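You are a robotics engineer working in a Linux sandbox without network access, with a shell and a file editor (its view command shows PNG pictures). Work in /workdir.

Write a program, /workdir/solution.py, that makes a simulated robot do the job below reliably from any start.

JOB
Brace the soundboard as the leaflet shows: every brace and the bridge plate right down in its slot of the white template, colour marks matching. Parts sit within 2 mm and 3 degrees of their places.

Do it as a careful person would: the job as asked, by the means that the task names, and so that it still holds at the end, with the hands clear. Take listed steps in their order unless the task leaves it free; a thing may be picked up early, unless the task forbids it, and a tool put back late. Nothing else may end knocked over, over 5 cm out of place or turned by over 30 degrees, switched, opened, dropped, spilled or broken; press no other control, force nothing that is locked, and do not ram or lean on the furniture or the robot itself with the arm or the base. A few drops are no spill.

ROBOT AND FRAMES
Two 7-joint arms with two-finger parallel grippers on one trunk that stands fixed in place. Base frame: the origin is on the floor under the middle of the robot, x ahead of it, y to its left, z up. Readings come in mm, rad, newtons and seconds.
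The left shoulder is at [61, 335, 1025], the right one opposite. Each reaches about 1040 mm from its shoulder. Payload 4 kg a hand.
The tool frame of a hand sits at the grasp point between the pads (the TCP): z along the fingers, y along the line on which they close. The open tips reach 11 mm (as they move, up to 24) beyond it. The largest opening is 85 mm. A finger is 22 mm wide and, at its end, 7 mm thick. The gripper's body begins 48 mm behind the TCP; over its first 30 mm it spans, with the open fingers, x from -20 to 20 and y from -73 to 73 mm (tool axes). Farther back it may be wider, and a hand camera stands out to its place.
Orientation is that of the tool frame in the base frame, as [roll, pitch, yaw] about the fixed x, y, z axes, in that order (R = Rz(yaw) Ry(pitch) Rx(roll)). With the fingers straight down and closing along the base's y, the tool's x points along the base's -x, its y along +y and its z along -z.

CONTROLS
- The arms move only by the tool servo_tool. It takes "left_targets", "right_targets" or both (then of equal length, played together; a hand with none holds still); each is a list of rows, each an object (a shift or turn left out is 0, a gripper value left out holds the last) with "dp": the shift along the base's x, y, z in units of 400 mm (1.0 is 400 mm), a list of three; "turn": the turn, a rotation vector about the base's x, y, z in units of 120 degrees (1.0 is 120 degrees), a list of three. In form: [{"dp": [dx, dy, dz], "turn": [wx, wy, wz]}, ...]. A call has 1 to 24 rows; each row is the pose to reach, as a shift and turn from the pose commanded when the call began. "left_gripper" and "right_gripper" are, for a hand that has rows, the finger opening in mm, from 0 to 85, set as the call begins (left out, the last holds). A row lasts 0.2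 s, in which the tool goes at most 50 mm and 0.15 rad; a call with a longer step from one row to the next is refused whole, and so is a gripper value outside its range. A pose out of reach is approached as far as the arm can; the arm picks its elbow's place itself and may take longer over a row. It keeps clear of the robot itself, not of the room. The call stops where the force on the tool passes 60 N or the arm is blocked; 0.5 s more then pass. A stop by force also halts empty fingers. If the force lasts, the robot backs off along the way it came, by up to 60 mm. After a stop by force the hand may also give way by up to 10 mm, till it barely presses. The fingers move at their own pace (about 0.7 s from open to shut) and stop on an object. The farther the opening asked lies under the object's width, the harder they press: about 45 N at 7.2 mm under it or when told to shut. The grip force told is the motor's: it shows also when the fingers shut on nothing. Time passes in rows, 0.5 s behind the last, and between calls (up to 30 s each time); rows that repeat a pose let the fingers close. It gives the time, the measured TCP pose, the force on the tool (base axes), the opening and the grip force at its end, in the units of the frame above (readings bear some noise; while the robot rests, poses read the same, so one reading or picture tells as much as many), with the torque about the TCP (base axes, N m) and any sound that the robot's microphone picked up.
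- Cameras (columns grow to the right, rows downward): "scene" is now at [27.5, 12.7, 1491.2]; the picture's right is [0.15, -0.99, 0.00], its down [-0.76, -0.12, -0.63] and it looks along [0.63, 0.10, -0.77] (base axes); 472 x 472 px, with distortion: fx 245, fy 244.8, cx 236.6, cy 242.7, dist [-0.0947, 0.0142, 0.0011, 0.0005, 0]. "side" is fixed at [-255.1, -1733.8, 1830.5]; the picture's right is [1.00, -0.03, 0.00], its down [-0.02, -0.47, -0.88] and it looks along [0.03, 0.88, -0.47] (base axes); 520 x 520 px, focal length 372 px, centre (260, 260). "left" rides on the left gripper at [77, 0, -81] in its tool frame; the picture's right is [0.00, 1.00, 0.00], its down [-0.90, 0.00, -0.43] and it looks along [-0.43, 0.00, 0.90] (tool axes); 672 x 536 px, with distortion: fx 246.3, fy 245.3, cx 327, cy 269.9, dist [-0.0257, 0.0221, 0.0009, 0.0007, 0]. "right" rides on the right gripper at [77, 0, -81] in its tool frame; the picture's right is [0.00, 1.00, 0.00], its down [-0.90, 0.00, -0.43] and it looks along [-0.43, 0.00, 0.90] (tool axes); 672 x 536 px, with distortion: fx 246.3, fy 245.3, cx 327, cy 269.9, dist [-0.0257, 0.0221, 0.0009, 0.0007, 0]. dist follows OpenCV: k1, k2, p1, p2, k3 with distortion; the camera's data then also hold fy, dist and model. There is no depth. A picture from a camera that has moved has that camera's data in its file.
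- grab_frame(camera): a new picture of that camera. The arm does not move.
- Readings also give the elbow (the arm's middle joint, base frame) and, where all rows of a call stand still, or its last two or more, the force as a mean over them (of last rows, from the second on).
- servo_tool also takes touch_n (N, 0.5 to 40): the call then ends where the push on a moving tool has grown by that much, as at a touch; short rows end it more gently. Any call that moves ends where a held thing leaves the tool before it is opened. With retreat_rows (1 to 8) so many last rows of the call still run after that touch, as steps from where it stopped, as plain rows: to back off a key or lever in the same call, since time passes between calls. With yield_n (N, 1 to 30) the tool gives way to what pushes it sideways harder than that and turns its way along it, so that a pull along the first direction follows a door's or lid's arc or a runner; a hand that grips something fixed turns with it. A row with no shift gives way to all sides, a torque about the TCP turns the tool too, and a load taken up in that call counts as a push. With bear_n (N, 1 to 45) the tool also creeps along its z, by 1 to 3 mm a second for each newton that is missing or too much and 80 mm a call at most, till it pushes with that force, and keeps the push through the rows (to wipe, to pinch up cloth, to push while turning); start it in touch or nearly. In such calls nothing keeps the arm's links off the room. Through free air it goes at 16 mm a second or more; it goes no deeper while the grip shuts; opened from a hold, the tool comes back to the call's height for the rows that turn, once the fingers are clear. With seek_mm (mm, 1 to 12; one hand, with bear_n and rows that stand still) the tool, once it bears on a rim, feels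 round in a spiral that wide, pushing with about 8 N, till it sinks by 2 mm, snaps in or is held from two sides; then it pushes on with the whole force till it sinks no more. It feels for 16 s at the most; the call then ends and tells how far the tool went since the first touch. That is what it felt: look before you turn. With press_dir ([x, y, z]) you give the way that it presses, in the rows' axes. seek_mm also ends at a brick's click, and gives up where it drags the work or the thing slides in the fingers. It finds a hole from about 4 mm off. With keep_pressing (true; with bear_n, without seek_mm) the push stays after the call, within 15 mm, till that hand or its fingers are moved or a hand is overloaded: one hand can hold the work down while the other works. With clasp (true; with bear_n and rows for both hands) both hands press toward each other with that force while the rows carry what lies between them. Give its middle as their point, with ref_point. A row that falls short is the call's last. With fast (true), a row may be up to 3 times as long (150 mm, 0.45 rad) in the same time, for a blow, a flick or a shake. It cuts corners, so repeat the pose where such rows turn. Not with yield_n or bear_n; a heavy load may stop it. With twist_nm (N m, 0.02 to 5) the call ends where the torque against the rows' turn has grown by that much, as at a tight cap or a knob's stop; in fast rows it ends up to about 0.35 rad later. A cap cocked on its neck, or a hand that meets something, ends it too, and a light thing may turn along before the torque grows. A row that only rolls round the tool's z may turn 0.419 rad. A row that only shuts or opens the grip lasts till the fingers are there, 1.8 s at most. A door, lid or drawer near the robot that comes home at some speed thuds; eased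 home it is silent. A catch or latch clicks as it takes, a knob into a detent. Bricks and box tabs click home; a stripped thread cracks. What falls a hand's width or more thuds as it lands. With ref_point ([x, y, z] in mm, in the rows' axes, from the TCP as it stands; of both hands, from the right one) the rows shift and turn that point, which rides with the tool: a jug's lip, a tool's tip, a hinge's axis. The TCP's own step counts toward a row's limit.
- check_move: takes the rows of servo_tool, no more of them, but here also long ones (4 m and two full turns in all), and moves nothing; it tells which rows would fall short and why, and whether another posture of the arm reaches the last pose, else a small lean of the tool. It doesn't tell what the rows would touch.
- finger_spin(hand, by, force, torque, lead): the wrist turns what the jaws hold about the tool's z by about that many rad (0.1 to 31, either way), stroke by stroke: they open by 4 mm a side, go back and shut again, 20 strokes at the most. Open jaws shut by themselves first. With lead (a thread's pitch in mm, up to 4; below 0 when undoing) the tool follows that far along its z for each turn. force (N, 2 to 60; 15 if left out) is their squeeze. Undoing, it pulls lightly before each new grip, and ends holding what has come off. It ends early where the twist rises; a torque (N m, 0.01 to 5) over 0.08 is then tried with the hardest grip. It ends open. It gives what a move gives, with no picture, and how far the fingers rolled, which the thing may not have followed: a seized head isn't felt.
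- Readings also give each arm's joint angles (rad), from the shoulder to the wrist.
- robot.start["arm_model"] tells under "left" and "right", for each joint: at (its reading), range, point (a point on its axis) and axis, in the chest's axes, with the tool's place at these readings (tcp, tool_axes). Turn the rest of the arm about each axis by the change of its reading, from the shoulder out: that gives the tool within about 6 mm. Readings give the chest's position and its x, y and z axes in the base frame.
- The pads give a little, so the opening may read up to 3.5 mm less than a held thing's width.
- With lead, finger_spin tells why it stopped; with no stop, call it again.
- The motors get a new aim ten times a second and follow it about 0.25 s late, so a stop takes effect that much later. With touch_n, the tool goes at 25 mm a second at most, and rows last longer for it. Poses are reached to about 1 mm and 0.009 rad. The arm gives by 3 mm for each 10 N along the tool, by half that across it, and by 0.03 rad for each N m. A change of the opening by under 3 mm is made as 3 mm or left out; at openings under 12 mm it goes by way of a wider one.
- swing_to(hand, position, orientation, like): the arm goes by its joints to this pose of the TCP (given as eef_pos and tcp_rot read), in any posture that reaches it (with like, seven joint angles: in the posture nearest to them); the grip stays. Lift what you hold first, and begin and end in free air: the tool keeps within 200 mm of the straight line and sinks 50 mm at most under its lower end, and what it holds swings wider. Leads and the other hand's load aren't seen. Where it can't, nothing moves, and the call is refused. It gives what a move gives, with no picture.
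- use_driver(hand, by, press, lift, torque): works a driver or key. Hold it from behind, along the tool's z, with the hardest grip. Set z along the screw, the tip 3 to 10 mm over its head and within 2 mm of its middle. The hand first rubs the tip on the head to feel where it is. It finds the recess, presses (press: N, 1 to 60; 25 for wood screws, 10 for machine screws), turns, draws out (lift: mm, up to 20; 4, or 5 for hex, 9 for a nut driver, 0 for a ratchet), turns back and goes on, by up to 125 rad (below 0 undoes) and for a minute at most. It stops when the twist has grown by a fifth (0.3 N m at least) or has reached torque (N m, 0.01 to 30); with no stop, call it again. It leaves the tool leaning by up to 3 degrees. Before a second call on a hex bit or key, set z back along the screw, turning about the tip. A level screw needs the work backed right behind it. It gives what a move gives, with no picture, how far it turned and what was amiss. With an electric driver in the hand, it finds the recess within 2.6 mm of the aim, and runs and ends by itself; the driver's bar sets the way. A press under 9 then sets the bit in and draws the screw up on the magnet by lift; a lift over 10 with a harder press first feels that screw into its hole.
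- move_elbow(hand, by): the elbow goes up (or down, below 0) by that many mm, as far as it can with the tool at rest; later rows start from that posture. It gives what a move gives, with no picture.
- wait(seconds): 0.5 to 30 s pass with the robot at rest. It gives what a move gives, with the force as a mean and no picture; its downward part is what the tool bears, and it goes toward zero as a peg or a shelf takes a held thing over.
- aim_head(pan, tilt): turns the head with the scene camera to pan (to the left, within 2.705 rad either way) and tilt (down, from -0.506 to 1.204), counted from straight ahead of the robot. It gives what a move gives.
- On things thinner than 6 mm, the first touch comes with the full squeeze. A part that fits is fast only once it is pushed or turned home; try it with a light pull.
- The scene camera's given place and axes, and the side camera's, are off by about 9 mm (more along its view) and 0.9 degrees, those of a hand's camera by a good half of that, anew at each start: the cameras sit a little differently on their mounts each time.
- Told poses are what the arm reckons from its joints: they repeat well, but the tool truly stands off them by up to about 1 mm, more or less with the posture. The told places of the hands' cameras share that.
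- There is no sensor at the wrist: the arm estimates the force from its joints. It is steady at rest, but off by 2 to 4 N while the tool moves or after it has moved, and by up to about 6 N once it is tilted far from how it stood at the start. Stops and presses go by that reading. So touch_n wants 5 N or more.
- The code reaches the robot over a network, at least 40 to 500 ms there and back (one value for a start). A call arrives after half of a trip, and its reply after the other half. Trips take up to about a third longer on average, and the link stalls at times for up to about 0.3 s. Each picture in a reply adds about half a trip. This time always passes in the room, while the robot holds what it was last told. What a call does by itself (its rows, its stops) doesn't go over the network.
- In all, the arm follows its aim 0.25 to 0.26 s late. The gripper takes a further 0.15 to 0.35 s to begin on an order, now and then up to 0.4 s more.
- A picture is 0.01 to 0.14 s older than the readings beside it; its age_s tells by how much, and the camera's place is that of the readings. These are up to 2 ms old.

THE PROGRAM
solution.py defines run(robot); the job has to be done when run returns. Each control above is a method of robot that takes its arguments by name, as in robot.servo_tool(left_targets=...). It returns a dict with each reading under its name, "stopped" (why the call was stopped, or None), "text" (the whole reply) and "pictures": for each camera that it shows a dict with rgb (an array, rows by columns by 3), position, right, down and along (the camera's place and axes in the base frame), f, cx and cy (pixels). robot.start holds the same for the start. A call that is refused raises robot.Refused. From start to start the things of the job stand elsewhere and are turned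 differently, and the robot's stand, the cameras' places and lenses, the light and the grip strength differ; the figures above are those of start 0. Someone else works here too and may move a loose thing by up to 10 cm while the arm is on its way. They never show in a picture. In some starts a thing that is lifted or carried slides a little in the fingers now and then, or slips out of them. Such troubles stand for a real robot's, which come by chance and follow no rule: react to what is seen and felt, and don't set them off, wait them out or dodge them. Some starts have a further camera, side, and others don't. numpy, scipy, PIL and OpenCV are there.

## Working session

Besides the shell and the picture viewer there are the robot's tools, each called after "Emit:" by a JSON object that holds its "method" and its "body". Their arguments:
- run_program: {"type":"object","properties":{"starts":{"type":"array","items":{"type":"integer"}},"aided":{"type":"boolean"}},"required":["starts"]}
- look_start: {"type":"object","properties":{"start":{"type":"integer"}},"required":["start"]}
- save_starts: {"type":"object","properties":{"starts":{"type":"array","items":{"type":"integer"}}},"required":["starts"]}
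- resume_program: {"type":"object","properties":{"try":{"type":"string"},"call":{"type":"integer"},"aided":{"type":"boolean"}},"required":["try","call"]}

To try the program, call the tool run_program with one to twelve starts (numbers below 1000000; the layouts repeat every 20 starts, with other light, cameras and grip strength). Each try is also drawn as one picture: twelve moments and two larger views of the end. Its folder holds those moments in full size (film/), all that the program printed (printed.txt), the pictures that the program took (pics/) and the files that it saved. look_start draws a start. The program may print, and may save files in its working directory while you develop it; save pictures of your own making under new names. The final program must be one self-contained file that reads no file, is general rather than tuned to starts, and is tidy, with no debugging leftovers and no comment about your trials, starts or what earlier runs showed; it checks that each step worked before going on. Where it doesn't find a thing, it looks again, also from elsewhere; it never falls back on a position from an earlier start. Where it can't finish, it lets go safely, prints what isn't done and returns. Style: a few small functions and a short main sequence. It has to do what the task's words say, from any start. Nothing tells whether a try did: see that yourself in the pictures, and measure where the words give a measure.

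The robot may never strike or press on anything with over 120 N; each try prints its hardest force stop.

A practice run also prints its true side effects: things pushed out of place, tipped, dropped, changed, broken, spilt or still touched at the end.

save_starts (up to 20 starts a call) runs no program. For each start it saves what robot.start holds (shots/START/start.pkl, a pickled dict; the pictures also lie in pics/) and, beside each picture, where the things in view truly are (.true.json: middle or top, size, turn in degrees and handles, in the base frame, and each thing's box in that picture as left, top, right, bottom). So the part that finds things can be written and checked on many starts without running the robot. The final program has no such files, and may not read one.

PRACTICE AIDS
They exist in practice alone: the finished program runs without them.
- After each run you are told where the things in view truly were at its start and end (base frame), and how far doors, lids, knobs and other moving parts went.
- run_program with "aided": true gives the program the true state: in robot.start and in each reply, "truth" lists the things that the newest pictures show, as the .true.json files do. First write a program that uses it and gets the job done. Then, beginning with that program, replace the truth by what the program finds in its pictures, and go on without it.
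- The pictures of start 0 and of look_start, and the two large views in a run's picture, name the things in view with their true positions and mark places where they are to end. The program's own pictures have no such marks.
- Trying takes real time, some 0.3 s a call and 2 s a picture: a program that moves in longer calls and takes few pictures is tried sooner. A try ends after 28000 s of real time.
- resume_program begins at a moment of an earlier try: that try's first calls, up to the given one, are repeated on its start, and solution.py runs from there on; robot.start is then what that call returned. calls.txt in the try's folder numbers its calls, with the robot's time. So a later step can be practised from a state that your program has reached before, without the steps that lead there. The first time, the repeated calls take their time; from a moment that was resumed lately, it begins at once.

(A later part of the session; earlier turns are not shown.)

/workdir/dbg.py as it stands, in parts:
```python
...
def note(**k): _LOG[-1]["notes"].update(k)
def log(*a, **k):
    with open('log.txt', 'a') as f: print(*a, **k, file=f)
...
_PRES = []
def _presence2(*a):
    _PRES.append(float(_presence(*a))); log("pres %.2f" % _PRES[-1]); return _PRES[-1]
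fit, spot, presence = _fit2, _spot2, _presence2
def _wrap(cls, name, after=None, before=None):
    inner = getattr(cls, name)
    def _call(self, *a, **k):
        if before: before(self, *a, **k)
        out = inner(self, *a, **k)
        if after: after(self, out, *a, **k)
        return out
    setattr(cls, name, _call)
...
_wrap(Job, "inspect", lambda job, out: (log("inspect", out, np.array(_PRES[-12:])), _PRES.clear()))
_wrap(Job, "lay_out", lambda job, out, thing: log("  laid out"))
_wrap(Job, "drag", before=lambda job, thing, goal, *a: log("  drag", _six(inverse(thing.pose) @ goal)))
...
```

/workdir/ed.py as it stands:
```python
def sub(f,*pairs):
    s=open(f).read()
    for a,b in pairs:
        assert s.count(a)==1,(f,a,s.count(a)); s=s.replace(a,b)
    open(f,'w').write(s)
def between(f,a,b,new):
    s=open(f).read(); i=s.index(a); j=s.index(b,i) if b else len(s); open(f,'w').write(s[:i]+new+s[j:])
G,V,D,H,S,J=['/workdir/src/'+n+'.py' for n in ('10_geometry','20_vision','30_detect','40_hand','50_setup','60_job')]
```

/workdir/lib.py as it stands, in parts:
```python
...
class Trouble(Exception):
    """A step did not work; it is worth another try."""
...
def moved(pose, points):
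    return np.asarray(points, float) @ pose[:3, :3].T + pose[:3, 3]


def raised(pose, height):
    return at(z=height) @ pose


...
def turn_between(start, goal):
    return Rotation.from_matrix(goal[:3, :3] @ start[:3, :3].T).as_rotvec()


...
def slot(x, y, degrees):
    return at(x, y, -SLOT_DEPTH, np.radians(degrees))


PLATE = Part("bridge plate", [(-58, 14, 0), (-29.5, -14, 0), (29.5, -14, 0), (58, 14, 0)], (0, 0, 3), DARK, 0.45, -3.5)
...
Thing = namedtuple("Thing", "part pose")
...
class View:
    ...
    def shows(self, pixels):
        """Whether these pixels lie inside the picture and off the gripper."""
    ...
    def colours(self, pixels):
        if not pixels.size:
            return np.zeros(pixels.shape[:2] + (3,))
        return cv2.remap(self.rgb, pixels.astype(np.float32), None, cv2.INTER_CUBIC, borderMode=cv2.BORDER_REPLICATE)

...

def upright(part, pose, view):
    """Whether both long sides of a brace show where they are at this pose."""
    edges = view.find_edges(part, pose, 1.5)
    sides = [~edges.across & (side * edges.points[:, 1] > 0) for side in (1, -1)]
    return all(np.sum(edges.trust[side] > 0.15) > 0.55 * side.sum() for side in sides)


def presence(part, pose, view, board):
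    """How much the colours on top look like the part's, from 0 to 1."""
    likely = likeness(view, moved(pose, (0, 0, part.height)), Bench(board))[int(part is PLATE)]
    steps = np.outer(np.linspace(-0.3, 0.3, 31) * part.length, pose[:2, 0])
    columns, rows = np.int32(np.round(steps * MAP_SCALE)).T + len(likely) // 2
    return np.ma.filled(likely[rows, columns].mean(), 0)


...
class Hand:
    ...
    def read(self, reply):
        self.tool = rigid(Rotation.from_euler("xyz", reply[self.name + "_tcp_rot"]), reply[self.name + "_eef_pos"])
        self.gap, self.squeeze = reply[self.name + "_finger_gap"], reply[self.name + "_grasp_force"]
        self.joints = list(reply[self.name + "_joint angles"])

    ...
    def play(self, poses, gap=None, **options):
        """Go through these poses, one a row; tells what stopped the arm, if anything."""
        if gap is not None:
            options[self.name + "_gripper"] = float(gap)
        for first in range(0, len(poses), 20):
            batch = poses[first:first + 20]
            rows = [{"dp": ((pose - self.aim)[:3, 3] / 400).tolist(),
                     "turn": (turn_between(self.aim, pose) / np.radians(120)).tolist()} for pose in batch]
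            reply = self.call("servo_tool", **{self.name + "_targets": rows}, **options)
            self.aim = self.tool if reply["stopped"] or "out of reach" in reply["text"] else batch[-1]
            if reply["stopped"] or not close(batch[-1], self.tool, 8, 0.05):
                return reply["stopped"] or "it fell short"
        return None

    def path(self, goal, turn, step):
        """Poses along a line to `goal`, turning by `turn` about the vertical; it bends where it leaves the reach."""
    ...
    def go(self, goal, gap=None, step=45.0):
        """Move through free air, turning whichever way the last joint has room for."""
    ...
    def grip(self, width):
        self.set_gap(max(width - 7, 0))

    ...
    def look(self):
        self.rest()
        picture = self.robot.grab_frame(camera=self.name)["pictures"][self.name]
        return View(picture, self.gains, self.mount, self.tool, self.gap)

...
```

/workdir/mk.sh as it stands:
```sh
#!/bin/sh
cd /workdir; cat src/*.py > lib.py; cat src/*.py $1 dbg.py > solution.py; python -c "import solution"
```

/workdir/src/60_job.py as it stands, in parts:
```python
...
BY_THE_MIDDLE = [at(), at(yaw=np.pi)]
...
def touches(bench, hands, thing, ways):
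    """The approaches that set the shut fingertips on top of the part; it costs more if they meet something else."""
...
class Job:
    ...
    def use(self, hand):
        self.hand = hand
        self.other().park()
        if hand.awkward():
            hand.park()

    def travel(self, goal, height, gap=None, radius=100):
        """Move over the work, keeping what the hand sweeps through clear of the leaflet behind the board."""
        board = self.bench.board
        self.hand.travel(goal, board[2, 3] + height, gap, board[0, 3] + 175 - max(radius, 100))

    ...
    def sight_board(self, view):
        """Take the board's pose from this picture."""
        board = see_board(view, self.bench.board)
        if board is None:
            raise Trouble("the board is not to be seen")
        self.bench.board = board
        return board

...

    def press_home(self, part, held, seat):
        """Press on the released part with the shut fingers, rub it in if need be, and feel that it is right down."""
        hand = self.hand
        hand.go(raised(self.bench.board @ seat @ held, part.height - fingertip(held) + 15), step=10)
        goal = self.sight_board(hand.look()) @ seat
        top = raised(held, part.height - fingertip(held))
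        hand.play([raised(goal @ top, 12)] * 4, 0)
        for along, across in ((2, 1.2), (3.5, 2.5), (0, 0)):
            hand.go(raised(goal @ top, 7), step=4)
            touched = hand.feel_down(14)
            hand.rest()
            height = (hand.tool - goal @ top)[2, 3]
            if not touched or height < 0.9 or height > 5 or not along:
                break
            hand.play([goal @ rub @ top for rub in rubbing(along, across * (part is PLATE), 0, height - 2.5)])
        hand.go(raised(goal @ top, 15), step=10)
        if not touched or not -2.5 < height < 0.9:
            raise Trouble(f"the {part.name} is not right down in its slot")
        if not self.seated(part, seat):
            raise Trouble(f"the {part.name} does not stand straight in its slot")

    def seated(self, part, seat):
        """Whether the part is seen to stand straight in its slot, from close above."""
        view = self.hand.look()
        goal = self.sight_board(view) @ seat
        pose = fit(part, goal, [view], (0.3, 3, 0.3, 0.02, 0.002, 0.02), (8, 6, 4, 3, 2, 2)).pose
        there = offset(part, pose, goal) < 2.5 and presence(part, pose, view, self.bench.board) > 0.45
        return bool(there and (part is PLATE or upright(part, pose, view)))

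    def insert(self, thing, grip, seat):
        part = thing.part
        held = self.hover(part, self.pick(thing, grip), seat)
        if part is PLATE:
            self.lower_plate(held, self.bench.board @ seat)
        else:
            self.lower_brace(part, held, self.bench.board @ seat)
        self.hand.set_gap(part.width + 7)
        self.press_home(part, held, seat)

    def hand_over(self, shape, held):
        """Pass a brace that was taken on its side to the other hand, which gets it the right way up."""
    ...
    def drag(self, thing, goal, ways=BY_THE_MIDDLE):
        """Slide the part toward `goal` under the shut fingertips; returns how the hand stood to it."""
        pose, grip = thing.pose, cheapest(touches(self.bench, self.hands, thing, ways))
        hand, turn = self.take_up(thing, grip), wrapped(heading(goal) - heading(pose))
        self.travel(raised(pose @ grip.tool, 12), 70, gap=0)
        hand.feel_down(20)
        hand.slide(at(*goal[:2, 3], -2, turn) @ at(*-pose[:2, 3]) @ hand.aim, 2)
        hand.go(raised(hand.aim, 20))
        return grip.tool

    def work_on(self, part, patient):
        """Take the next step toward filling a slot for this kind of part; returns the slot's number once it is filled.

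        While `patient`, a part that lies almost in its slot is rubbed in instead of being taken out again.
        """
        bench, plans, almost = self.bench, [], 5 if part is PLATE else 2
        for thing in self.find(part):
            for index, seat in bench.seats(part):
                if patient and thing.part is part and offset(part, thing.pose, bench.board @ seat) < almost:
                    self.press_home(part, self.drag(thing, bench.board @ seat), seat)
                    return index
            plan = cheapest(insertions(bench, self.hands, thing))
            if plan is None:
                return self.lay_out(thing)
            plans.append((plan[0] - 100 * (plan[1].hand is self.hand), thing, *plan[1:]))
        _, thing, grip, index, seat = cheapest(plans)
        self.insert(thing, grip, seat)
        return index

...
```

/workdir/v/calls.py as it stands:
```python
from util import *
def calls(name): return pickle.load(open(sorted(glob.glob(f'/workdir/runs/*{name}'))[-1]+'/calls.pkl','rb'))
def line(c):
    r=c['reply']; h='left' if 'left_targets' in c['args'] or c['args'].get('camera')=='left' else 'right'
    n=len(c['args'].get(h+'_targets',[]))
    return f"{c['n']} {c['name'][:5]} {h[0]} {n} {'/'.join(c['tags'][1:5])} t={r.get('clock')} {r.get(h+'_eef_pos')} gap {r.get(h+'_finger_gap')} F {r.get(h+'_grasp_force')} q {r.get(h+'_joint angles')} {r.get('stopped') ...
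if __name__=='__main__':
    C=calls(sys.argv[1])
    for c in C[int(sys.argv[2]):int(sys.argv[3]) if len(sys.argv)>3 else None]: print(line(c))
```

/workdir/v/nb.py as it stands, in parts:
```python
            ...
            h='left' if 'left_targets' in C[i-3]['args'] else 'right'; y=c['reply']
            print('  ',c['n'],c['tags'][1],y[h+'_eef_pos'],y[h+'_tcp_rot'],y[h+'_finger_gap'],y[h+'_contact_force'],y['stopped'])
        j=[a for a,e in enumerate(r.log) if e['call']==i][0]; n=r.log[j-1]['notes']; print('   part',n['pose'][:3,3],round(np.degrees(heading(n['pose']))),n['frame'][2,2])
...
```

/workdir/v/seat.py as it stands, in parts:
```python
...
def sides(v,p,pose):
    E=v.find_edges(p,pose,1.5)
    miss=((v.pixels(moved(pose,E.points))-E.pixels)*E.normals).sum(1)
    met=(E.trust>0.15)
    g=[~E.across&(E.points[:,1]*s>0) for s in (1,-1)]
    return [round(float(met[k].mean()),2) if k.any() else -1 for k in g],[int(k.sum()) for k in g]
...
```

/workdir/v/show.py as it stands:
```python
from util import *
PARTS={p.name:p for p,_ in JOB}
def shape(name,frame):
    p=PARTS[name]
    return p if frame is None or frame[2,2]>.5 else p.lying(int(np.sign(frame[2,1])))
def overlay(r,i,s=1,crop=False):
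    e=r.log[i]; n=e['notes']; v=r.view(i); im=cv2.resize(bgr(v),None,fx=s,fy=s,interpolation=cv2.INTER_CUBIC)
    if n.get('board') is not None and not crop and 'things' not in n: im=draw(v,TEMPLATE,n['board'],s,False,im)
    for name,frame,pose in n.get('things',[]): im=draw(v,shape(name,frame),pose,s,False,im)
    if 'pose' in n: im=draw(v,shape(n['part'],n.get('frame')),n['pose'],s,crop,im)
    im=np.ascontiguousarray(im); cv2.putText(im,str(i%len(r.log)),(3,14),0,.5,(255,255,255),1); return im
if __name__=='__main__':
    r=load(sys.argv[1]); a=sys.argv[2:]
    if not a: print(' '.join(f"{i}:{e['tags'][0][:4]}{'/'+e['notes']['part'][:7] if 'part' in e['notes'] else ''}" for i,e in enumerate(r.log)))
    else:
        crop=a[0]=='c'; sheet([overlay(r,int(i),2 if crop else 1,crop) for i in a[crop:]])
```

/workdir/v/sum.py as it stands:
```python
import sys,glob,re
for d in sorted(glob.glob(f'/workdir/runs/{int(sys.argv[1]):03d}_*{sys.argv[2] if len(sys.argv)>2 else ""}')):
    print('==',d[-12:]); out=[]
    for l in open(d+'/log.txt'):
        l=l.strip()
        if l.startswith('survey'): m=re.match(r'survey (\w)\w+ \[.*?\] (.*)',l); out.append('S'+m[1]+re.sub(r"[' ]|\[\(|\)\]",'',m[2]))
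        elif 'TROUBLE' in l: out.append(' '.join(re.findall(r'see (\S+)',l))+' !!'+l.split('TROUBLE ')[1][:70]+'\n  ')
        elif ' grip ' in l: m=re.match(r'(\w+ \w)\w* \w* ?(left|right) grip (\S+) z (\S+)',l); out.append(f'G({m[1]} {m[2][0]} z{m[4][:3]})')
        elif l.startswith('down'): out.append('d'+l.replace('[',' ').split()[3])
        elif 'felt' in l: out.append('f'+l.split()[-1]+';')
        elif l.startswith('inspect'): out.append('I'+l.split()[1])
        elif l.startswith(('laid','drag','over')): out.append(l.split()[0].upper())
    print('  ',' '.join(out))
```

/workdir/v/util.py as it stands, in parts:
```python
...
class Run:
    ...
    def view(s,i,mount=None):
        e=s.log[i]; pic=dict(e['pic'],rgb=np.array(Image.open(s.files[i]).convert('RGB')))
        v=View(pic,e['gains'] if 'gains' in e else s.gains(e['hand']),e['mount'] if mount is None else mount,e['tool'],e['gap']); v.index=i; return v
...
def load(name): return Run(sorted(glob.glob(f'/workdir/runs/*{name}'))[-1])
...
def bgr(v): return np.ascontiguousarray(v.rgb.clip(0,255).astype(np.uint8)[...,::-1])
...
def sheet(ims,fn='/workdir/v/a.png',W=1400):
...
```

```bash
cd /workdir; python - <<'E'
from ed import *
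between(D,'def upright(','def presence(','''def upright(part, pose, view):
    """Whether the white template shows close beside a brace's top, on both sides."""
    for side in (1, -1):
        pixels = view.pixels(moved(pose, [(x, side * (part.width / 2 + 2), part.height) for x in range(-14, 15, 2)]))
        red, _, blue = view.colours(pixels[None, view.shows(pixels)])[0].sum(axis=0)
        if red > 1.25 * blue:
            return False
    return True


''')
between(J,'    def press_home(','        for along, across in ((2, 1.2), (3.5','''    def get_over(self, thing):
        """Bring shut fingers close over the part, as upright as can be, for a tilted hand tips a brace in its slot."""
        def effort(touch):
            turn = np.linalg.norm(turn_between(self.hand.aim, thing.pose @ touch.tool))
            return touch.cost + 1000 * abs(touch.tool[2, 0]) + 100 * (touch.hand is not self.hand) + 50 * turn

        touch = min(touches(self.bench, self.hands, thing, BY_THE_MIDDLE), key=effort)
        self.use(touch.hand)
        self.travel(raised(thing.pose @ touch.tool, 15), 70, gap=0)
        return touch.hand, touch.tool

    def press_home(self, part, seat):
        """Press on the released part with the shut fingers, rub it in if need be, and feel that it is right down."""
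        hand, top = self.get_over(Thing(part, self.bench.board @ seat))
        goal = self.sight_board(hand.look()) @ seat
''')
between(J,'''        pose = fit(part, goal, [view], (0.3, 3, 0.3''','''    def insert(''','''        return presence(part, goal, view, self.bench.board) > 0.45 and (part is PLATE or upright(part, goal, view))

''')
sub(J,('''        self.press_home(part, held, seat)

    def hand_over''','''        self.hand.go(raised(self.hand.aim, 30), step=10)
        self.press_home(part, seat)

    def hand_over'''),
('''                    self.press_home(part, self.drag(thing, bench.board @ seat), seat)
''','''                    self.drag(thing, bench.board @ seat)
                    self.press_home(part, seat)
'''),
('''under the shut fingertips; returns how the hand stood to it."""''','''under the shut fingertips."""'''),
('''        hand.go(raised(hand.aim, 20))
        return grip.tool
''','''        hand.go(raised(hand.aim, 20))
'''))
sub(D,('return np.ma.filled(likely[rows, columns].mean(), 0)','return float(np.ma.filled(likely[rows, columns].mean(), 0))'))
sub('dbg.py',('''fit, spot, presence = _fit2, _spot2, _presence2''','''_upright = upright
def _upright2(part, pose, view):
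    out = _upright(part, pose, view); note(part=part.name, frame=part.frame, pose=pose)
    if not out: log("LEANS", part.name)
    return out
fit, spot, presence, upright = _fit2, _spot2, _presence2, _upright2'''),
('log("pres %.2f" % _PRES[-1]); ','log("  pres %.2f" % _PRES[-1]); '),
('''_wrap(Job, "lay_out"''','''_wrap(Job, "get_over", lambda job, out, thing: log("  press", out[0].name, "tilt %.0f" % np.degrees(np.arcsin(out[1][2, 0]))))
_wrap(Job, "lay_out"'''))
E
./mk.sh; sed -n '/def get_over/,/def hand_over/p' src/60_job.py
```

```text
    def get_over(self, thing):
        """Bring shut fingers close over the part, as upright as can be, for a tilted hand tips a brace in its slot."""
        def effort(touch):
            turn = np.linalg.norm(turn_between(self.hand.aim, thing.pose @ touch.tool))
            return touch.cost + 1000 * abs(touch.tool[2, 0]) + 100 * (touch.hand is not self.hand) + 50 * turn

        touch = min(touches(self.bench, self.hands, thing, BY_THE_MIDDLE), key=effort)
        self.use(touch.hand)
        self.travel(raised(thing.pose @ touch.tool, 15), 70, gap=0)
        return touch.hand, touch.tool

    def press_home(self, part, seat):
        """Press on the released part with the shut fingers, rub it in if need be, and feel that it is right down."""
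        hand, top = self.get_over(Thing(part, self.bench.board @ seat))
        goal = self.sight_board(hand.look()) @ seat
        for along, across in ((2, 1.2), (3.5, 2.5), (0, 0)):
            hand.go(raised(goal @ top, 7), step=4)
            touched = hand.feel_down(14)
            hand.rest()
            height = (hand.tool - goal @ top)[2, 3]
            if not touched or height < 0.9 or height > 5 or not along:
                break
            hand.play([goal @ rub @ top for rub in rubbing(along, across * (part is PLATE), 0, height - 2.5)])
        hand.go(raised(goal @ top, 15), step=10)
        if not touched or not -2.5 < height < 0.9:
            raise Trouble(f"the {part.name} is not right down in its slot")
        if not self.seated(part, seat):
            raise Trouble(f"the {part.name} does not stand straight in its slot")

    def seated(self, part, seat):
        """Whether the part is seen to stand straight in its slot, from close above."""
        view = self.hand.look()
        goal = self.sight_board(view) @ seat
        return presence(part, goal, view, self.bench.board) > 0.45 and (part is PLATE or upright(part, goal, view))

    def insert(self, thing, grip, seat):
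        part = thing.part
        held = self.hover(part, self.pick(thing, grip), seat)
        if part is PLATE:
            self.lower_plate(held, self.bench.board @ seat)
        else:
            self.lower_brace(part, held, self.bench.board @ seat)
        self.hand.set_gap(part.width + 7)
        self.hand.go(raised(self.hand.aim, 30), step=10)
        self.press_home(part, seat)

    def hand_over(self, shape, held):
```

```bash
cd /workdir; python - <<'E'
from ed import *
sub(J,('''BY_THE_MIDDLE), key=effort)
''','''BY_THE_MIDDLE), key=effort, default=None)
        if touch is None:
            raise Trouble(f"the {thing.part.name} is out of reach")
'''))
sub('v/sum.py',("        elif l.startswith('down')","        elif l.startswith('press'): out.append('P'+l.split()[1][0]+l.split()[-1].replace('-0','0'))\n        elif l.startswith('LEAN'): out.append(l.split()[0])\n        elif l.startswith('down')"))
E
./mk.sh
```

```text
(no output)
```

Emit:
{"method": "run_program", "body": {"starts": [240,244,246,252,250,260,264,266]}}

```text
start 240: the program ran to its end; ended at 855 s after 591 calls; force stops 0; side effects: none; picture: runs/037_start240/film.png
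truly, at the start (base frame, mm): red-marked cross brace middle [627.0, 373.0, 747.0], turned 0.0 degrees; blue-marked cross brace middle [607.0, -165.0, 747.0], turned 7.0 degrees; thick upper brace middle [586.0, -222.0, 748.0], turned -4.0 degrees; long tone bar middle [533.0, 412.0, 747.0], turned 11.0 degrees; short tone bar middle [543.0, 461.0, 747.0], turned 10.0 degrees; short brace middle [815.0, 364.0, 745.0], turned 34.0 degrees; short brace middle [711.0, 473.0, 745.0], turned 16.0 degrees; short brace middle [668.0, 554.0, 745.0], turned 118.0 degrees; short brace middle [459.0, -300.0, 745.0], turned -19.0 degrees; short brace middle [662.0, -282.0, 745.0], turned 177.0 degrees; short brace middle [565.0, -323.0, 745.0], turned -21.0 degrees; rosewood bridge plate middle [735.0, -265.0, 759.0], turned -5.0 degrees; spruce soundboard middle [602.0, 91.0, 754.0], turned -90.0 degrees; wing nut middle [607.0, 722.0, 759.0], turned -48.0 degrees; wing nut middle [652.0, 722.0, 759.0], turned -48.0 degrees; wing nut middle [607.0, 780.0, 759.0], turned -70.0 degrees
truly, at the end (base frame, mm): red-marked cross brace middle [580.0, 102.0, 770.0], turned -43.0 degrees; blue-marked cross brace middle [624.0, 102.0, 770.0], turned -137.0 degrees; thick upper brace middle [602.0, -58.0, 771.0], turned 180.0 degrees; long tone bar middle [617.0, 192.0, 769.0], turned -164.0 degrees; short tone bar middle [574.0, 226.0, 769.0], turned -156.0 degrees; short brace middle [495.0, 130.0, 768.0], turned -133.0 degrees; short brace middle [673.0, 96.0, 768.0], turned -47.0 degrees; short brace middle [709.0, 129.0, 768.0], turned -46.0 degrees; short brace middle [652.0, -21.0, 768.0], turned -113.0 degrees; short brace middle [531.0, 95.0, 768.0], turned 47.0 degrees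; short brace middle [553.0, -21.0, 768.0], turned 113.0 degrees; rosewood bridge plate middle [602.0, 136.0, 764.0], turned -91.0 degrees; wing nut middle [607.0, 722.0, 759.0], turned -48.0 degrees; wing nut middle [652.0, 722.0, 759.0], turned -48.0 degrees; wing nut middle [607.0, 780.0, 759.0], turned -70.0 degrees; blue fret eraser middle [697.0, -630.0, 752.0], turned -97.0 degrees

start 244: the program ran to its end; ended at 881 s after 587 calls; force stops 0; side effects: none; picture: runs/037_start244/film.png
truly, at the start (base frame, mm): red-marked cross brace middle [569.0, 303.0, 747.0], turned -5.0 degrees; blue-marked cross brace middle [600.0, -191.0, 747.0], turned 0.0 degrees; thick upper brace middle [556.0, -255.0, 748.0], turned -12.0 degrees; long tone bar middle [508.0, 392.0, 747.0], turned -146.0 degrees; short tone bar middle [496.0, 480.0, 747.0], turned -166.0 degrees; short brace middle [795.0, 310.0, 745.0], turned 12.0 degrees; short brace middle [687.0, 383.0, 745.0], turned -101.0 degrees; short brace middle [810.0, 397.0, 745.0], turned 56.0 degrees; short brace middle [588.0, -367.0, 745.0], turned -10.0 degrees; short brace middle [464.0, -321.0, 745.0], turned -120.0 degrees; short brace middle [620.0, -319.0, 745.0], turned 37.0 degrees; rosewood bridge plate middle [719.0, -306.0, 759.0], turned 5.0 degrees; spruce soundboard middle [602.0, 41.0, 754.0], turned -90.0 degrees; wing nut middle [607.0, 672.0, 759.0], turned -48.0 degrees; wing nut middle [652.0, 672.0, 759.0], turned -48.0 degrees
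truly, at the end (base frame, mm): red-marked cross brace middle [580.0, 53.0, 770.0], turned -43.0 degrees; blue-marked cross brace middle [624.0, 53.0, 770.0], turned -137.0 degrees; thick upper brace middle [602.0, -107.0, 771.0], turned -180.0 degrees; long tone bar middle [617.0, 143.0, 769.0], turned -165.0 degrees; short tone bar middle [574.0, 176.0, 769.0], turned -156.0 degrees; short brace middle [673.0, 45.0, 768.0], turned -48.0 degrees; short brace middle [495.0, 79.0, 768.0], turned -132.0 degrees; short brace middle [553.0, -71.0, 768.0], turned -67.0 degrees; short brace middle [652.0, -70.0, 768.0], turned 67.0 degrees; short brace middle [531.0, 45.0, 768.0], turned -133.0 degrees; rosewood bridge plate middle [602.0, 86.0, 764.0], turned -90.0 degrees; wing nut middle [607.0, 672.0, 759.0], turned -48.0 degrees; wing nut middle [607.0, 730.0, 759.0], turned -70.0 degrees; wing nut middle [652.0, 672.0, 759.0], turned -48.0 degrees; wing nut middle [652.0, 730.0, 759.0], turned -70.0 degrees; wing nut middle [607.0, 788.0, 759.0], turned -55.0 degrees

start 246: the program ran to its end; ended at 992 s after 640 calls; force stops 0; side effects: none; picture: runs/037_start246/film.png
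truly, at the start (base frame, mm): red-marked cross brace middle [583.0, 299.0, 747.0], turned 6.0 degrees; blue-marked cross brace middle [592.0, -199.0, 747.0], turned 4.0 degrees; thick upper brace middle [536.0, -282.0, 748.0], turned 2.0 degrees; long tone bar middle [527.0, 402.0, 747.0], turned -177.0 degrees; short tone bar middle [591.0, 491.0, 747.0], turned -123.0 degrees; short brace middle [671.0, 348.0, 745.0], turned -1.0 degrees; short brace middle [820.0, 376.0, 745.0], turned 41.0 degrees; short brace middle [731.0, 429.0, 745.0], turned -138.0 degrees; short brace middle [511.0, -349.0, 745.0], turned -37.0 degrees; short brace middle [470.0, -391.0, 745.0], turned -10.0 degrees; short brace middle [605.0, -367.0, 745.0], turned 19.0 degrees; rosewood bridge plate middle [714.0, -309.0, 759.0], turned 30.0 degrees; spruce soundboard middle [602.0, 41.0, 754.0], turned -90.0 degrees
truly, at the end (base frame, mm): red-marked cross brace middle [580.0, 53.0, 770.0], turned -43.0 degrees; blue-marked cross brace middle [624.0, 53.0, 770.0], turned -137.0 degrees; thick upper brace middle [602.0, -108.0, 771.0], turned 180.0 degrees; long tone bar middle [616.0, 142.0, 769.0], turned -165.0 degrees; short tone bar middle [574.0, 177.0, 769.0], turned 24.0 degrees; short brace middle [495.0, 79.0, 768.0], turned -133.0 degrees; short brace middle [531.0, 45.0, 768.0], turned 48.0 degrees; short brace middle [552.0, -71.0, 768.0], turned 113.0 degrees; short brace middle [652.0, -70.0, 768.0], turned -113.0 degrees; short brace middle [673.0, 45.0, 768.0], turned -47.0 degrees; rosewood bridge plate middle [602.0, 86.0, 764.0], turned -90.0 degrees; wing nut middle [607.0, 672.0, 759.0], turned -48.0 degrees; wing nut middle [607.0, 730.0, 759.0], turned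 -70.0 degrees; wing nut middle [652.0, 672.0, 759.0], turned -48.0 degrees; wing nut middle [607.0, 788.0, 759.0], turned -55.0 degrees; wing nut board middle [652.0, 730.0, 750.0], turned -90.0 degrees
Trouble: the short brace is not right down in its slot.

start 252: the program ran to its end; ended at 1033 s after 698 calls; force stops 0; side effects: none; picture: runs/037_start252/film.png
truly, at the start (base frame, mm): red-marked cross brace middle [587.0, 333.0, 747.0], turned 1.0 degrees; blue-marked cross brace middle [576.0, -178.0, 747.0], turned 3.0 degrees; thick upper brace middle [558.0, -219.0, 748.0], turned 0.0 degrees; long tone bar middle [606.0, 383.0, 747.0], turned 3.0 degrees; short tone bar middle [511.0, 469.0, 747.0], turned 160.0 degrees; short brace middle [783.0, 404.0, 745.0], turned 113.0 degrees; short brace middle [838.0, 464.0, 745.0], turned -125.0 degrees; short brace middle [656.0, 465.0, 745.0], turned 84.0 degrees; short brace middle [511.0, -310.0, 745.0], turned -29.0 degrees; short brace middle [431.0, -290.0, 745.0], turned -22.0 degrees; short brace middle [654.0, -315.0, 745.0], turned 25.0 degrees; rosewood bridge plate middle [822.0, -279.0, 759.0], turned -29.0 degrees; spruce soundboard middle [602.0, 91.0, 754.0], turned -90.0 degrees
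truly, at the end (base frame, mm): red-marked cross brace middle [580.0, 103.0, 770.0], turned -43.0 degrees; blue-marked cross brace middle [624.0, 104.0, 770.0], turned -137.0 degrees; thick upper brace middle [602.0, -57.0, 771.0], turned 0.0 degrees; long tone bar middle [616.0, 193.0, 769.0], turned 16.0 degrees; short tone bar middle [574.0, 226.0, 769.0], turned -156.0 degrees; short brace middle [673.0, 96.0, 768.0], turned 133.0 degrees; short brace middle [495.0, 129.0, 768.0], turned -133.0 degrees; short brace middle [709.0, 130.0, 768.0], turned 133.0 degrees; short brace middle [552.0, -20.0, 768.0], turned -67.0 degrees; short brace middle [651.0, -20.0, 768.0], turned 67.0 degrees; short brace middle [531.0, 95.0, 768.0], turned 47.0 degrees; rosewood bridge plate middle [601.0, 136.0, 764.0], turned -90.0 degrees; wing nut middle [607.0, 722.0, 759.0], turned -48.0 degrees; wing nut middle [652.0, 722.0, 759.0], turned -48.0 degrees; wing nut middle [607.0, 780.0, 759.0], turned -70.0 degrees; blue fret eraser middle [697.0, -630.0, 752.0], turned -97.0 degrees
Trouble: the blue cross brace is no longer where it was seen.
Trouble: the short brace is not right down in its slot.

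start 250: the program ran to its end; ended at 985 s after 695 calls; force stops 0; side effects: none; picture: runs/037_start250/film.png
truly, at the start (base frame, mm): red-marked cross brace middle [707.0, 355.0, 747.0], turned -2.0 degrees; blue-marked cross brace middle [595.0, -142.0, 747.0], turned -1.0 degrees; thick upper brace middle [539.0, -223.0, 748.0], turned -1.0 degrees; long tone bar middle [539.0, 539.0, 747.0], turned -59.0 degrees; short tone bar middle [526.0, 423.0, 747.0], turned -10.0 degrees; short brace middle [638.0, 455.0, 745.0], turned -2.0 degrees; short brace middle [690.0, 472.0, 745.0], turned 90.0 degrees; short brace middle [726.0, 397.0, 745.0], turned 29.0 degrees; short brace middle [482.0, -268.0, 745.0], turned -3.0 degrees; short brace middle [443.0, -310.0, 745.0], turned 159.0 degrees; short brace middle [481.0, -180.0, 745.0], turned -21.0 degrees; rosewood bridge plate middle [840.0, -249.0, 759.0], turned -29.0 degrees; spruce soundboard middle [602.0, 91.0, 754.0], turned -90.0 degrees
truly, at the end (base frame, mm): red-marked cross brace middle [580.0, 103.0, 770.0], turned -43.0 degrees; blue-marked cross brace middle [624.0, 103.0, 770.0], turned -137.0 degrees; thick upper brace middle [602.0, -58.0, 771.0], turned 180.0 degrees; long tone bar middle [616.0, 192.0, 769.0], turned -165.0 degrees; short tone bar middle [575.0, 227.0, 769.0], turned 24.0 degrees; short brace middle [709.0, 129.0, 768.0], turned -47.0 degrees; short brace middle [673.0, 95.0, 768.0], turned -47.0 degrees; short brace middle [495.0, 129.0, 768.0], turned -133.0 degrees; short brace middle [552.0, -20.0, 768.0], turned 113.0 degrees; short brace middle [652.0, -21.0, 768.0], turned 68.0 degrees; short brace middle [530.0, 95.0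, 768.0], turned -133.0 degrees; rosewood bridge plate middle [601.0, 136.0, 764.0], turned -91.0 degrees; wing nut middle [607.0, 722.0, 759.0], turned -48.0 degrees; wing nut middle [652.0, 722.0, 759.0], turned -48.0 degrees; wing nut middle [607.0, 780.0, 759.0], turned -70.0 degrees; blue fret eraser middle [697.0, -630.0, 752.0], turned -97.0 degrees
Trouble: the left arm stopped: stopped in row 4 (left hand): the held thing left the tool; the commanded pose is now the measured one.
Trouble: the short brace is no longer where it was seen.
Trouble: the left arm stopped: stopped in row 1 (left hand): the held thing left the tool; the commanded pose is now the measured one.

start 260: the program ran to its end; ended at 891 s after 639 calls; force stops 0; side effects: none; picture: runs/037_start260/film.png
truly, at the start (base frame, mm): red-marked cross brace middle [627.0, 372.0, 747.0], turned 0.0 degrees; blue-marked cross brace middle [607.0, -166.0, 747.0], turned 7.0 degrees; thick upper brace middle [586.0, -222.0, 748.0], turned -4.0 degrees; long tone bar middle [533.0, 412.0, 747.0], turned 11.0 degrees; short tone bar middle [543.0, 461.0, 747.0], turned 10.0 degrees; short brace middle [816.0, 364.0, 745.0], turned 34.0 degrees; short brace middle [711.0, 473.0, 745.0], turned 16.0 degrees; short brace middle [668.0, 553.0, 745.0], turned 118.0 degrees; short brace middle [459.0, -300.0, 745.0], turned -19.0 degrees; short brace middle [661.0, -282.0, 745.0], turned 177.0 degrees; short brace middle [565.0, -323.0, 745.0], turned -21.0 degrees; rosewood bridge plate middle [735.0, -265.0, 759.0], turned -5.0 degrees; spruce soundboard middle [602.0, 91.0, 754.0], turned -90.0 degrees; wing nut middle [607.0, 722.0, 759.0], turned -48.0 degrees
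truly, at the end (base frame, mm): red-marked cross brace middle [580.0, 102.0, 770.0], turned -43.0 degrees; blue-marked cross brace middle [624.0, 102.0, 770.0], turned -137.0 degrees; thick upper brace middle [601.0, -58.0, 771.0], turned -180.0 degrees; long tone bar middle [616.0, 193.0, 769.0], turned -164.0 degrees; short tone bar middle [574.0, 226.0, 769.0], turned -157.0 degrees; short brace middle [495.0, 129.0, 768.0], turned -133.0 degrees; short brace middle [673.0, 95.0, 768.0], turned -47.0 degrees; short brace middle [531.0, 94.0, 768.0], turned 47.0 degrees; short brace middle [552.0, -21.0, 768.0], turned 113.0 degrees; rosewood bridge plate middle [601.0, 136.0, 764.0], turned -90.0 degrees; wing nut middle [607.0, 722.0, 759.0], turned -48.0 degrees; wing nut middle [652.0, 722.0, 759.0], turned -48.0 degrees; wing nut middle [607.0, 780.0, 759.0], turned -70.0 degrees; blue fret eraser middle [697.0, -630.0, 752.0], turned -97.0 degrees; wing nut middle [652.0, 780.0, 759.0], turned -70.0 degrees; brass slide middle [717.0, -715.0, 769.0], turned -90.0 degrees
Trouble: the right arm stopped: stopped in row 20 (right hand): the held thing left the tool; the commanded pose is now the measured one.

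start 264: the program ran to its end; ended at 867 s after 581 calls; force stops 0; side effects: none; picture: runs/037_start264/film.png
truly, at the start (base frame, mm): red-marked cross brace middle [569.0, 303.0, 747.0], turned -5.0 degrees; blue-marked cross brace middle [600.0, -191.0, 747.0], turned 0.0 degrees; thick upper brace middle [556.0, -255.0, 748.0], turned -12.0 degrees; long tone bar middle [508.0, 392.0, 747.0], turned -146.0 degrees; short tone bar middle [496.0, 480.0, 747.0], turned -166.0 degrees; short brace middle [795.0, 310.0, 745.0], turned 12.0 degrees; short brace middle [687.0, 383.0, 745.0], turned -101.0 degrees; short brace middle [810.0, 397.0, 745.0], turned 56.0 degrees; short brace middle [588.0, -367.0, 745.0], turned -10.0 degrees; short brace middle [464.0, -321.0, 745.0], turned -120.0 degrees; short brace middle [620.0, -319.0, 745.0], turned 37.0 degrees; rosewood bridge plate middle [719.0, -306.0, 759.0], turned 5.0 degrees; spruce soundboard middle [602.0, 41.0, 754.0], turned -90.0 degrees; wing nut middle [607.0, 672.0, 759.0], turned -48.0 degrees
truly, at the end (base frame, mm): red-marked cross brace middle [580.0, 52.0, 770.0], turned -43.0 degrees; blue-marked cross brace middle [624.0, 52.0, 770.0], turned -137.0 degrees; thick upper brace middle [602.0, -108.0, 771.0], turned 0.0 degrees; long tone bar middle [616.0, 142.0, 769.0], turned -164.0 degrees; short tone bar middle [574.0, 177.0, 769.0], turned -156.0 degrees; short brace middle [673.0, 44.0, 768.0], turned -48.0 degrees; short brace middle [495.0, 78.0, 768.0], turned -133.0 degrees; short brace middle [552.0, -70.0, 768.0], turned 113.0 degrees; short brace middle [652.0, -71.0, 768.0], turned 68.0 degrees; short brace middle [531.0, 45.0, 768.0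], turned 47.0 degrees; rosewood bridge plate middle [602.0, 86.0, 764.0], turned -90.0 degrees; wing nut middle [607.0, 672.0, 759.0], turned -48.0 degrees; wing nut middle [607.0, 730.0, 759.0], turned -70.0 degrees; wing nut middle [652.0, 672.0, 759.0], turned -48.0 degrees; wing nut middle [652.0, 730.0, 759.0], turned -70.0 degrees; wing nut middle [607.0, 788.0, 759.0], turned -55.0 degrees

start 266: the program ran to its end; ended at 906 s after 613 calls; force stops 0; side effects: none; picture: runs/037_start266/film.png
truly, at the start (base frame, mm): red-marked cross brace middle [583.0, 300.0, 747.0], turned 6.0 degrees; blue-marked cross brace middle [592.0, -198.0, 747.0], turned 4.0 degrees; thick upper brace middle [536.0, -282.0, 748.0], turned 2.0 degrees; long tone bar middle [527.0, 402.0, 747.0], turned -177.0 degrees; short tone bar middle [591.0, 491.0, 747.0], turned -123.0 degrees; short brace middle [671.0, 348.0, 745.0], turned -1.0 degrees; short brace middle [820.0, 377.0, 745.0], turned 41.0 degrees; short brace middle [731.0, 429.0, 745.0], turned -138.0 degrees; short brace middle [511.0, -349.0, 745.0], turned -37.0 degrees; short brace middle [470.0, -391.0, 745.0], turned -10.0 degrees; short brace middle [606.0, -366.0, 745.0], turned 19.0 degrees; rosewood bridge plate middle [714.0, -308.0, 759.0], turned 30.0 degrees; spruce soundboard middle [602.0, 41.0, 754.0], turned -90.0 degrees
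truly, at the end (base frame, mm): red-marked cross brace middle [580.0, 53.0, 770.0], turned -43.0 degrees; blue-marked cross brace middle [624.0, 53.0, 770.0], turned -137.0 degrees; thick upper brace middle [602.0, -108.0, 771.0], turned 0.0 degrees; long tone bar middle [617.0, 142.0, 769.0], turned -164.0 degrees; short tone bar middle [574.0, 176.0, 769.0], turned -156.0 degrees; short brace middle [495.0, 79.0, 768.0], turned -132.0 degrees; short brace middle [530.0, 45.0, 768.0], turned 47.0 degrees; short brace middle [553.0, -71.0, 768.0], turned -67.0 degrees; short brace middle [652.0, -70.0, 768.0], turned -112.0 degrees; short brace middle [672.0, 45.0, 768.0], turned -47.0 degrees; rosewood bridge plate middle [602.0, 86.0, 764.0], turned -90.0 degrees; wing nut middle [607.0, 672.0, 759.0], turned -48.0 degrees; wing nut middle [607.0, 730.0, 759.0], turned -70.0 degrees; wing nut middle [652.0, 672.0, 759.0], turned -48.0 degrees; wing nut middle [652.0, 730.0, 759.0], turned -70.0 degrees; wing nut middle [607.0, 788.0, 759.0], turned -55.0 degrees
Trouble: the blue cross brace is not right down in its slot.
```

```bash
cd /workdir/v; for s in 246 252 266; do python sum.py 37 $s; done; cat > ends.py <<'E'
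import sys,glob,os,cv2,numpy as np
rows=[]
for d in sorted(glob.glob(f'/workdir/runs/{int(sys.argv[1]):03d}_*')):
    f=sorted([f for f in glob.glob(d+'/pics/*.png') if not os.path.basename(f).startswith('000')],key=lambda f:int(os.path.basename(f).split('_')[0]))[-12:]
    r=np.hstack([cv2.imread(x)[180:310,270:386] for x in f]); cv2.putText(r,d[-3:],(3,14),0,.5,(255,0,0),2); rows.append(r)
cv2.imwrite('/workdir/v/a.png',np.vstack(rows))
E
python ends.py 37
```

```text
== 037_start246
   Sr6 Sl6 G(bridge p r z757) Pr0 f-0.40; G(red c l z740) d4.62 d1.72 Pl0 f-0.57; G(blue c r z740) d6.31 d1.2 Pr0 f-0.54; G(thick u r z740) d2.08 Pr0 f0.36; G(long t l z740) d1.43 Pl0 f-0.82; G(short t l z740) d0.3 Pl0 f-1.06; G(short b l z740) d1.24 Pl0 f-1.17;  !!the short brace is not right down in its slot
   Slshortb,709,79,765 Slshortb,709,79,765 DRAG Pl0 f-0.79; G(short b r z740) d1.44 Pr0 f-0.13; G(short b r z740) d1.84 Pr0 f-0.19; G(short b r z740) d1.94 Pl0 f-0.74; G(short b l z740) d0.49 Pl0 f-0.61; G(short b l z739) d1.21 Pl0 f-0.70; INone
== 037_start252
   Sr6 Sl6 G(bridge p r z757) Pl0 f-0.51; G(red c l z740) d1.96 Pl0 f-0.61; 0.88 0.41 !!the blue cross brace is no longer where it was seen
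   Srbluecr,659,-188,741 Srbluecr,659,-187,743 G(blue c r z742) d7.55 d2.34 Pl0 f-0.82; G(thick u r z740) d2.26 Pr0 f0.44; G(long t l z741) d1.61 Pl0 f-1.01; G(short t l z740) d1.81 Pl0 f-0.87; G(short b l z741) d1.6 Pl0 f-1.16; G(short b r z740) d2.09 Pr0 f-0.20; G(short b r z740) d1.84 Pr0 f-0.23; G(short b r z740) d0.69 Pr0 f-0.20; G(short b l z740) d0.99 Pl0 f-0.72; G(short b l z740) d1.2 Pl0 f2.58; f2.48; f2.48;  !!the short brace is not right down in its slot
   Slshortb,499,132,768 Slshortb,499,133,766 G(short b l z768) LAID G(short b l z740) d1.44 Pl0 f-0.61; INone
== 037_start266
   Sr6 Sl6 G(bridge p r z757) Pr0 f-0.35; G(red c l z740) d1.27 Pl0 f-0.44; G(blue c r z740) d2.46 Pr0 f5.26;  !!the blue cross brace is not right down in its slot
   Srbluecr,625,54,770 Srbluecr,626,54,768 DRAG Pl0 f-0.90; G(thick u r z740) d2.44 Pr0 f0.17; G(long t l z740) d0.94 Pl0 f-0.51; G(short t l z740) d2.02 Pl0 f-0.74; G(short b l z741) d1.31 Pl0 f-0.77; G(short b r z740) d2.09 Pr0 f-0.46; G(short b r z740) d2.16 Pr0 f-0.19; G(short b r z740) d1.21 Pl0 f-0.60; G(short b l z740) d0.8 Pl0 f-0.31; G(short b l z740) d0.79 Pl0 f-0.76; INone
```

View /workdir/v/a.png

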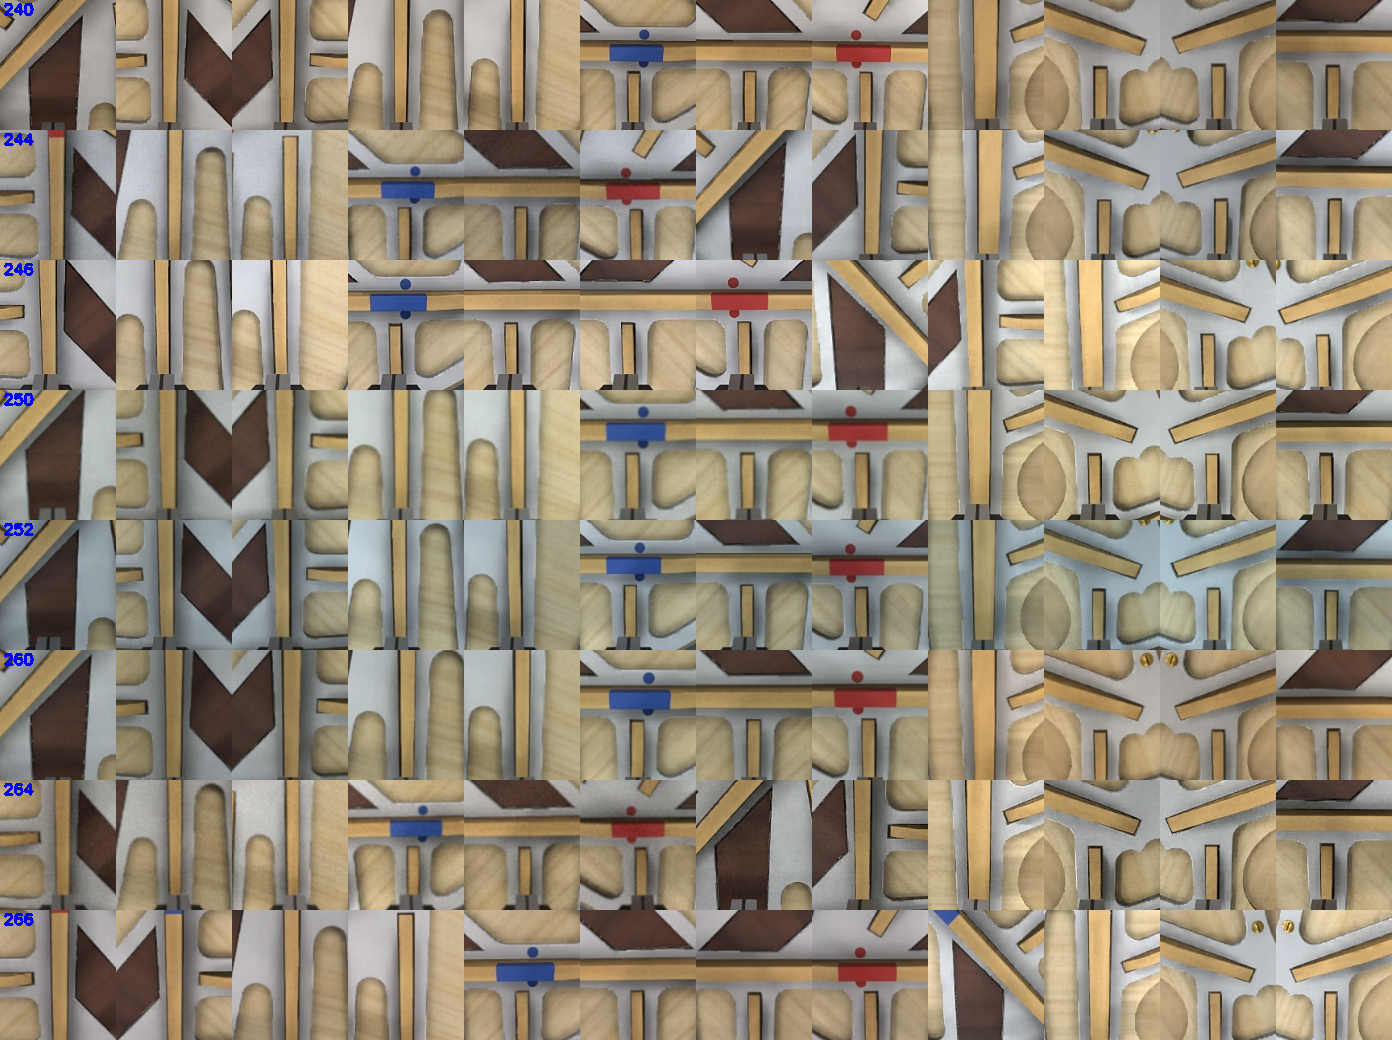

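```bash
cd /workdir/v; python - <<'E'
from show import *
from calls import *
ims=[]
for name,part in (('037_start252','short'),('037_start266','blue'),('037_start246','short')):
    r=load(name); C=calls(name)
    k=[i for i,e in enumerate(r.log[:-1]) if e['tags'][0]=='press_home' and r.log[i+1]['tags'][0]!='seated'][0]
    for i in (k-3,k-2,k-1,k):
        v=r.view(i); im=cv2.resize(bgr(v)[130:400,240:415],None,fx=2,fy=2,interpolation=cv2.INTER_CUBIC)[::1]; im=cv2.resize(im,None,fx=1,fy=.8); cv2.putText(im,name[-3:]+' '+str(i),(3,14),0,.5,(255,0,0),1); ims.append(im)
    h=r.log[k]['hand']
    for c in C[r.log[k-1]['call']:r.log[k]['call']+3]:
        q=c['reply']
        if c['name']=='servo_tool': print(name[-3:],c['n'],'/'.join(c['tags'][1:4]),q[h+'_eef_pos'],q[h+'_tcp_rot'],q[h+'_finger_gap'],q[h+'_contact_force'],(q['stopped'] or '')[:20])
sheet(ims)
E
```

```text
252 535 play/slide/lower_brace [496.9, 130.7, 793.9] [3.136, 0.422, 0.817] 6.5 [-2.2, 1.8, 11.2] 
252 537 play/set_gap/insert [496.9, 130.9, 794.0] [3.137, 0.424, 0.817] 13.0 [0.9, 1.3, 2.3] 
252 538 play/go/insert [496.4, 131.1, 819.8] [3.137, 0.424, 0.817] 13.0 [0.0, 0.5, -1.0] 
252 539 play/go/travel [497.0, 130.9, 837.9] [3.137, 0.424, 0.817] 13.0 [-0.4, 0.8, -2.3] 
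252 540 play/go/travel [495.3, 129.7, 837.9] [3.134, -0.001, 0.822] 0.0 [0.7, 0.6, -0.9] 
252 541 play/go/travel [495.2, 129.3, 813.5] [3.138, -0.004, 0.82] 0.0 [-2.0, 0.6, 0.1] 
252 544 play/go/press_home [494.6, 128.7, 805.3] [3.138, -0.004, 0.82] 0.0 [0.5, -1.4, 1.2] 
252 545 play/slide/feel_down [495.3, 128.2, 801.1] [3.136, -0.004, 0.82] 0.0 [1.1, 0.0, 1.7] stopped in row 7 (le
266 165 play/slide/lower_brace [624.9, 53.3, 796.2] [3.138, -0.005, 0.756] 8.0 [-0.9, -1.6, 10.7] 
266 167 play/set_gap/insert [624.9, 53.4, 795.1] [3.14, -0.003, 0.756] 15.2 [0.9, -0.5, 1.4] 
266 168 play/go/insert [624.3, 53.2, 819.9] [3.14, -0.005, 0.756] 15.2 [-0.3, -0.1, 1.1] 
266 169 play/go/travel [624.7, 53.1, 836.6] [3.14, -0.003, 0.756] 15.2 [-1.1, -0.4, -0.9] 
266 170 play/go/travel [624.8, 53.3, 837.0] [3.14, -0.003, 0.756] 0.0 [-1.3, -0.3, -0.8] 
266 171 play/go/travel [624.8, 53.6, 817.7] [3.14, -0.005, 0.756] 0.0 [-0.6, -2.0, 1.4] 
266 174 play/go/press_home [624.8, 53.5, 809.3] [3.14, -0.003, 0.756] 0.0 [0.5, -2.1, 1.8] 
266 175 play/slide/feel_down [624.8, 53.3, 807.7] [3.14, -0.003, 0.756] 0.0 [0.6, -2.5, 2.0] stopped in row 6 (ri
246 323 play/slide/lower_brace [709.7, 78.4, 791.2] [-3.136, 0.0, 2.32] 6.5 [-4.4, -1.6, 5.0] 
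246 325 play/set_gap/insert [709.6, 78.5, 791.4] [-3.135, -0.002, 2.32] 12.7 [-1.1, -2.6, -1.1] 
246 326 play/go/insert [710.0, 79.1, 816.8] [-3.135, 0.0, 2.32] 12.7 [-1.4, -0.1, 0.2] 
246 327 play/go/travel [709.9, 78.9, 836.6] [-3.135, -0.002, 2.32] 12.7 [2.4, -3.1, -0.3] 
246 328 play/go/travel [677.7, 78.6, 836.9] [-3.135, -0.002, 2.32] 0.0 [0.6, 0.1, -1.2] 
246 329 play/go/travel [677.7, 78.4, 837.2] [-3.134, -0.002, 2.328] 0.0 [1.4, -1.2, 0.3] 
246 330 play/go/travel [709.4, 78.8, 836.3] [-3.138, -0.004, 2.328] 0.0 [-0.5, -0.4, 0.2] 
246 331 play/go/travel [709.3, 78.6, 812.8] [-3.138, -0.004, 2.328] 0.0 [-1.7, -1.5, -1.5] 
246 334 play/go/press_home [708.7, 78.7, 804.5] [-3.138, -0.002, 2.328] 0.0 [-0.1, -1.8, 2.1] 
246 335 play/slide/feel_down [709.1, 78.6, 796.9] [-3.138, 0.0, 2.328] 0.0 [-2.5, 0.3, 6.6] 
```

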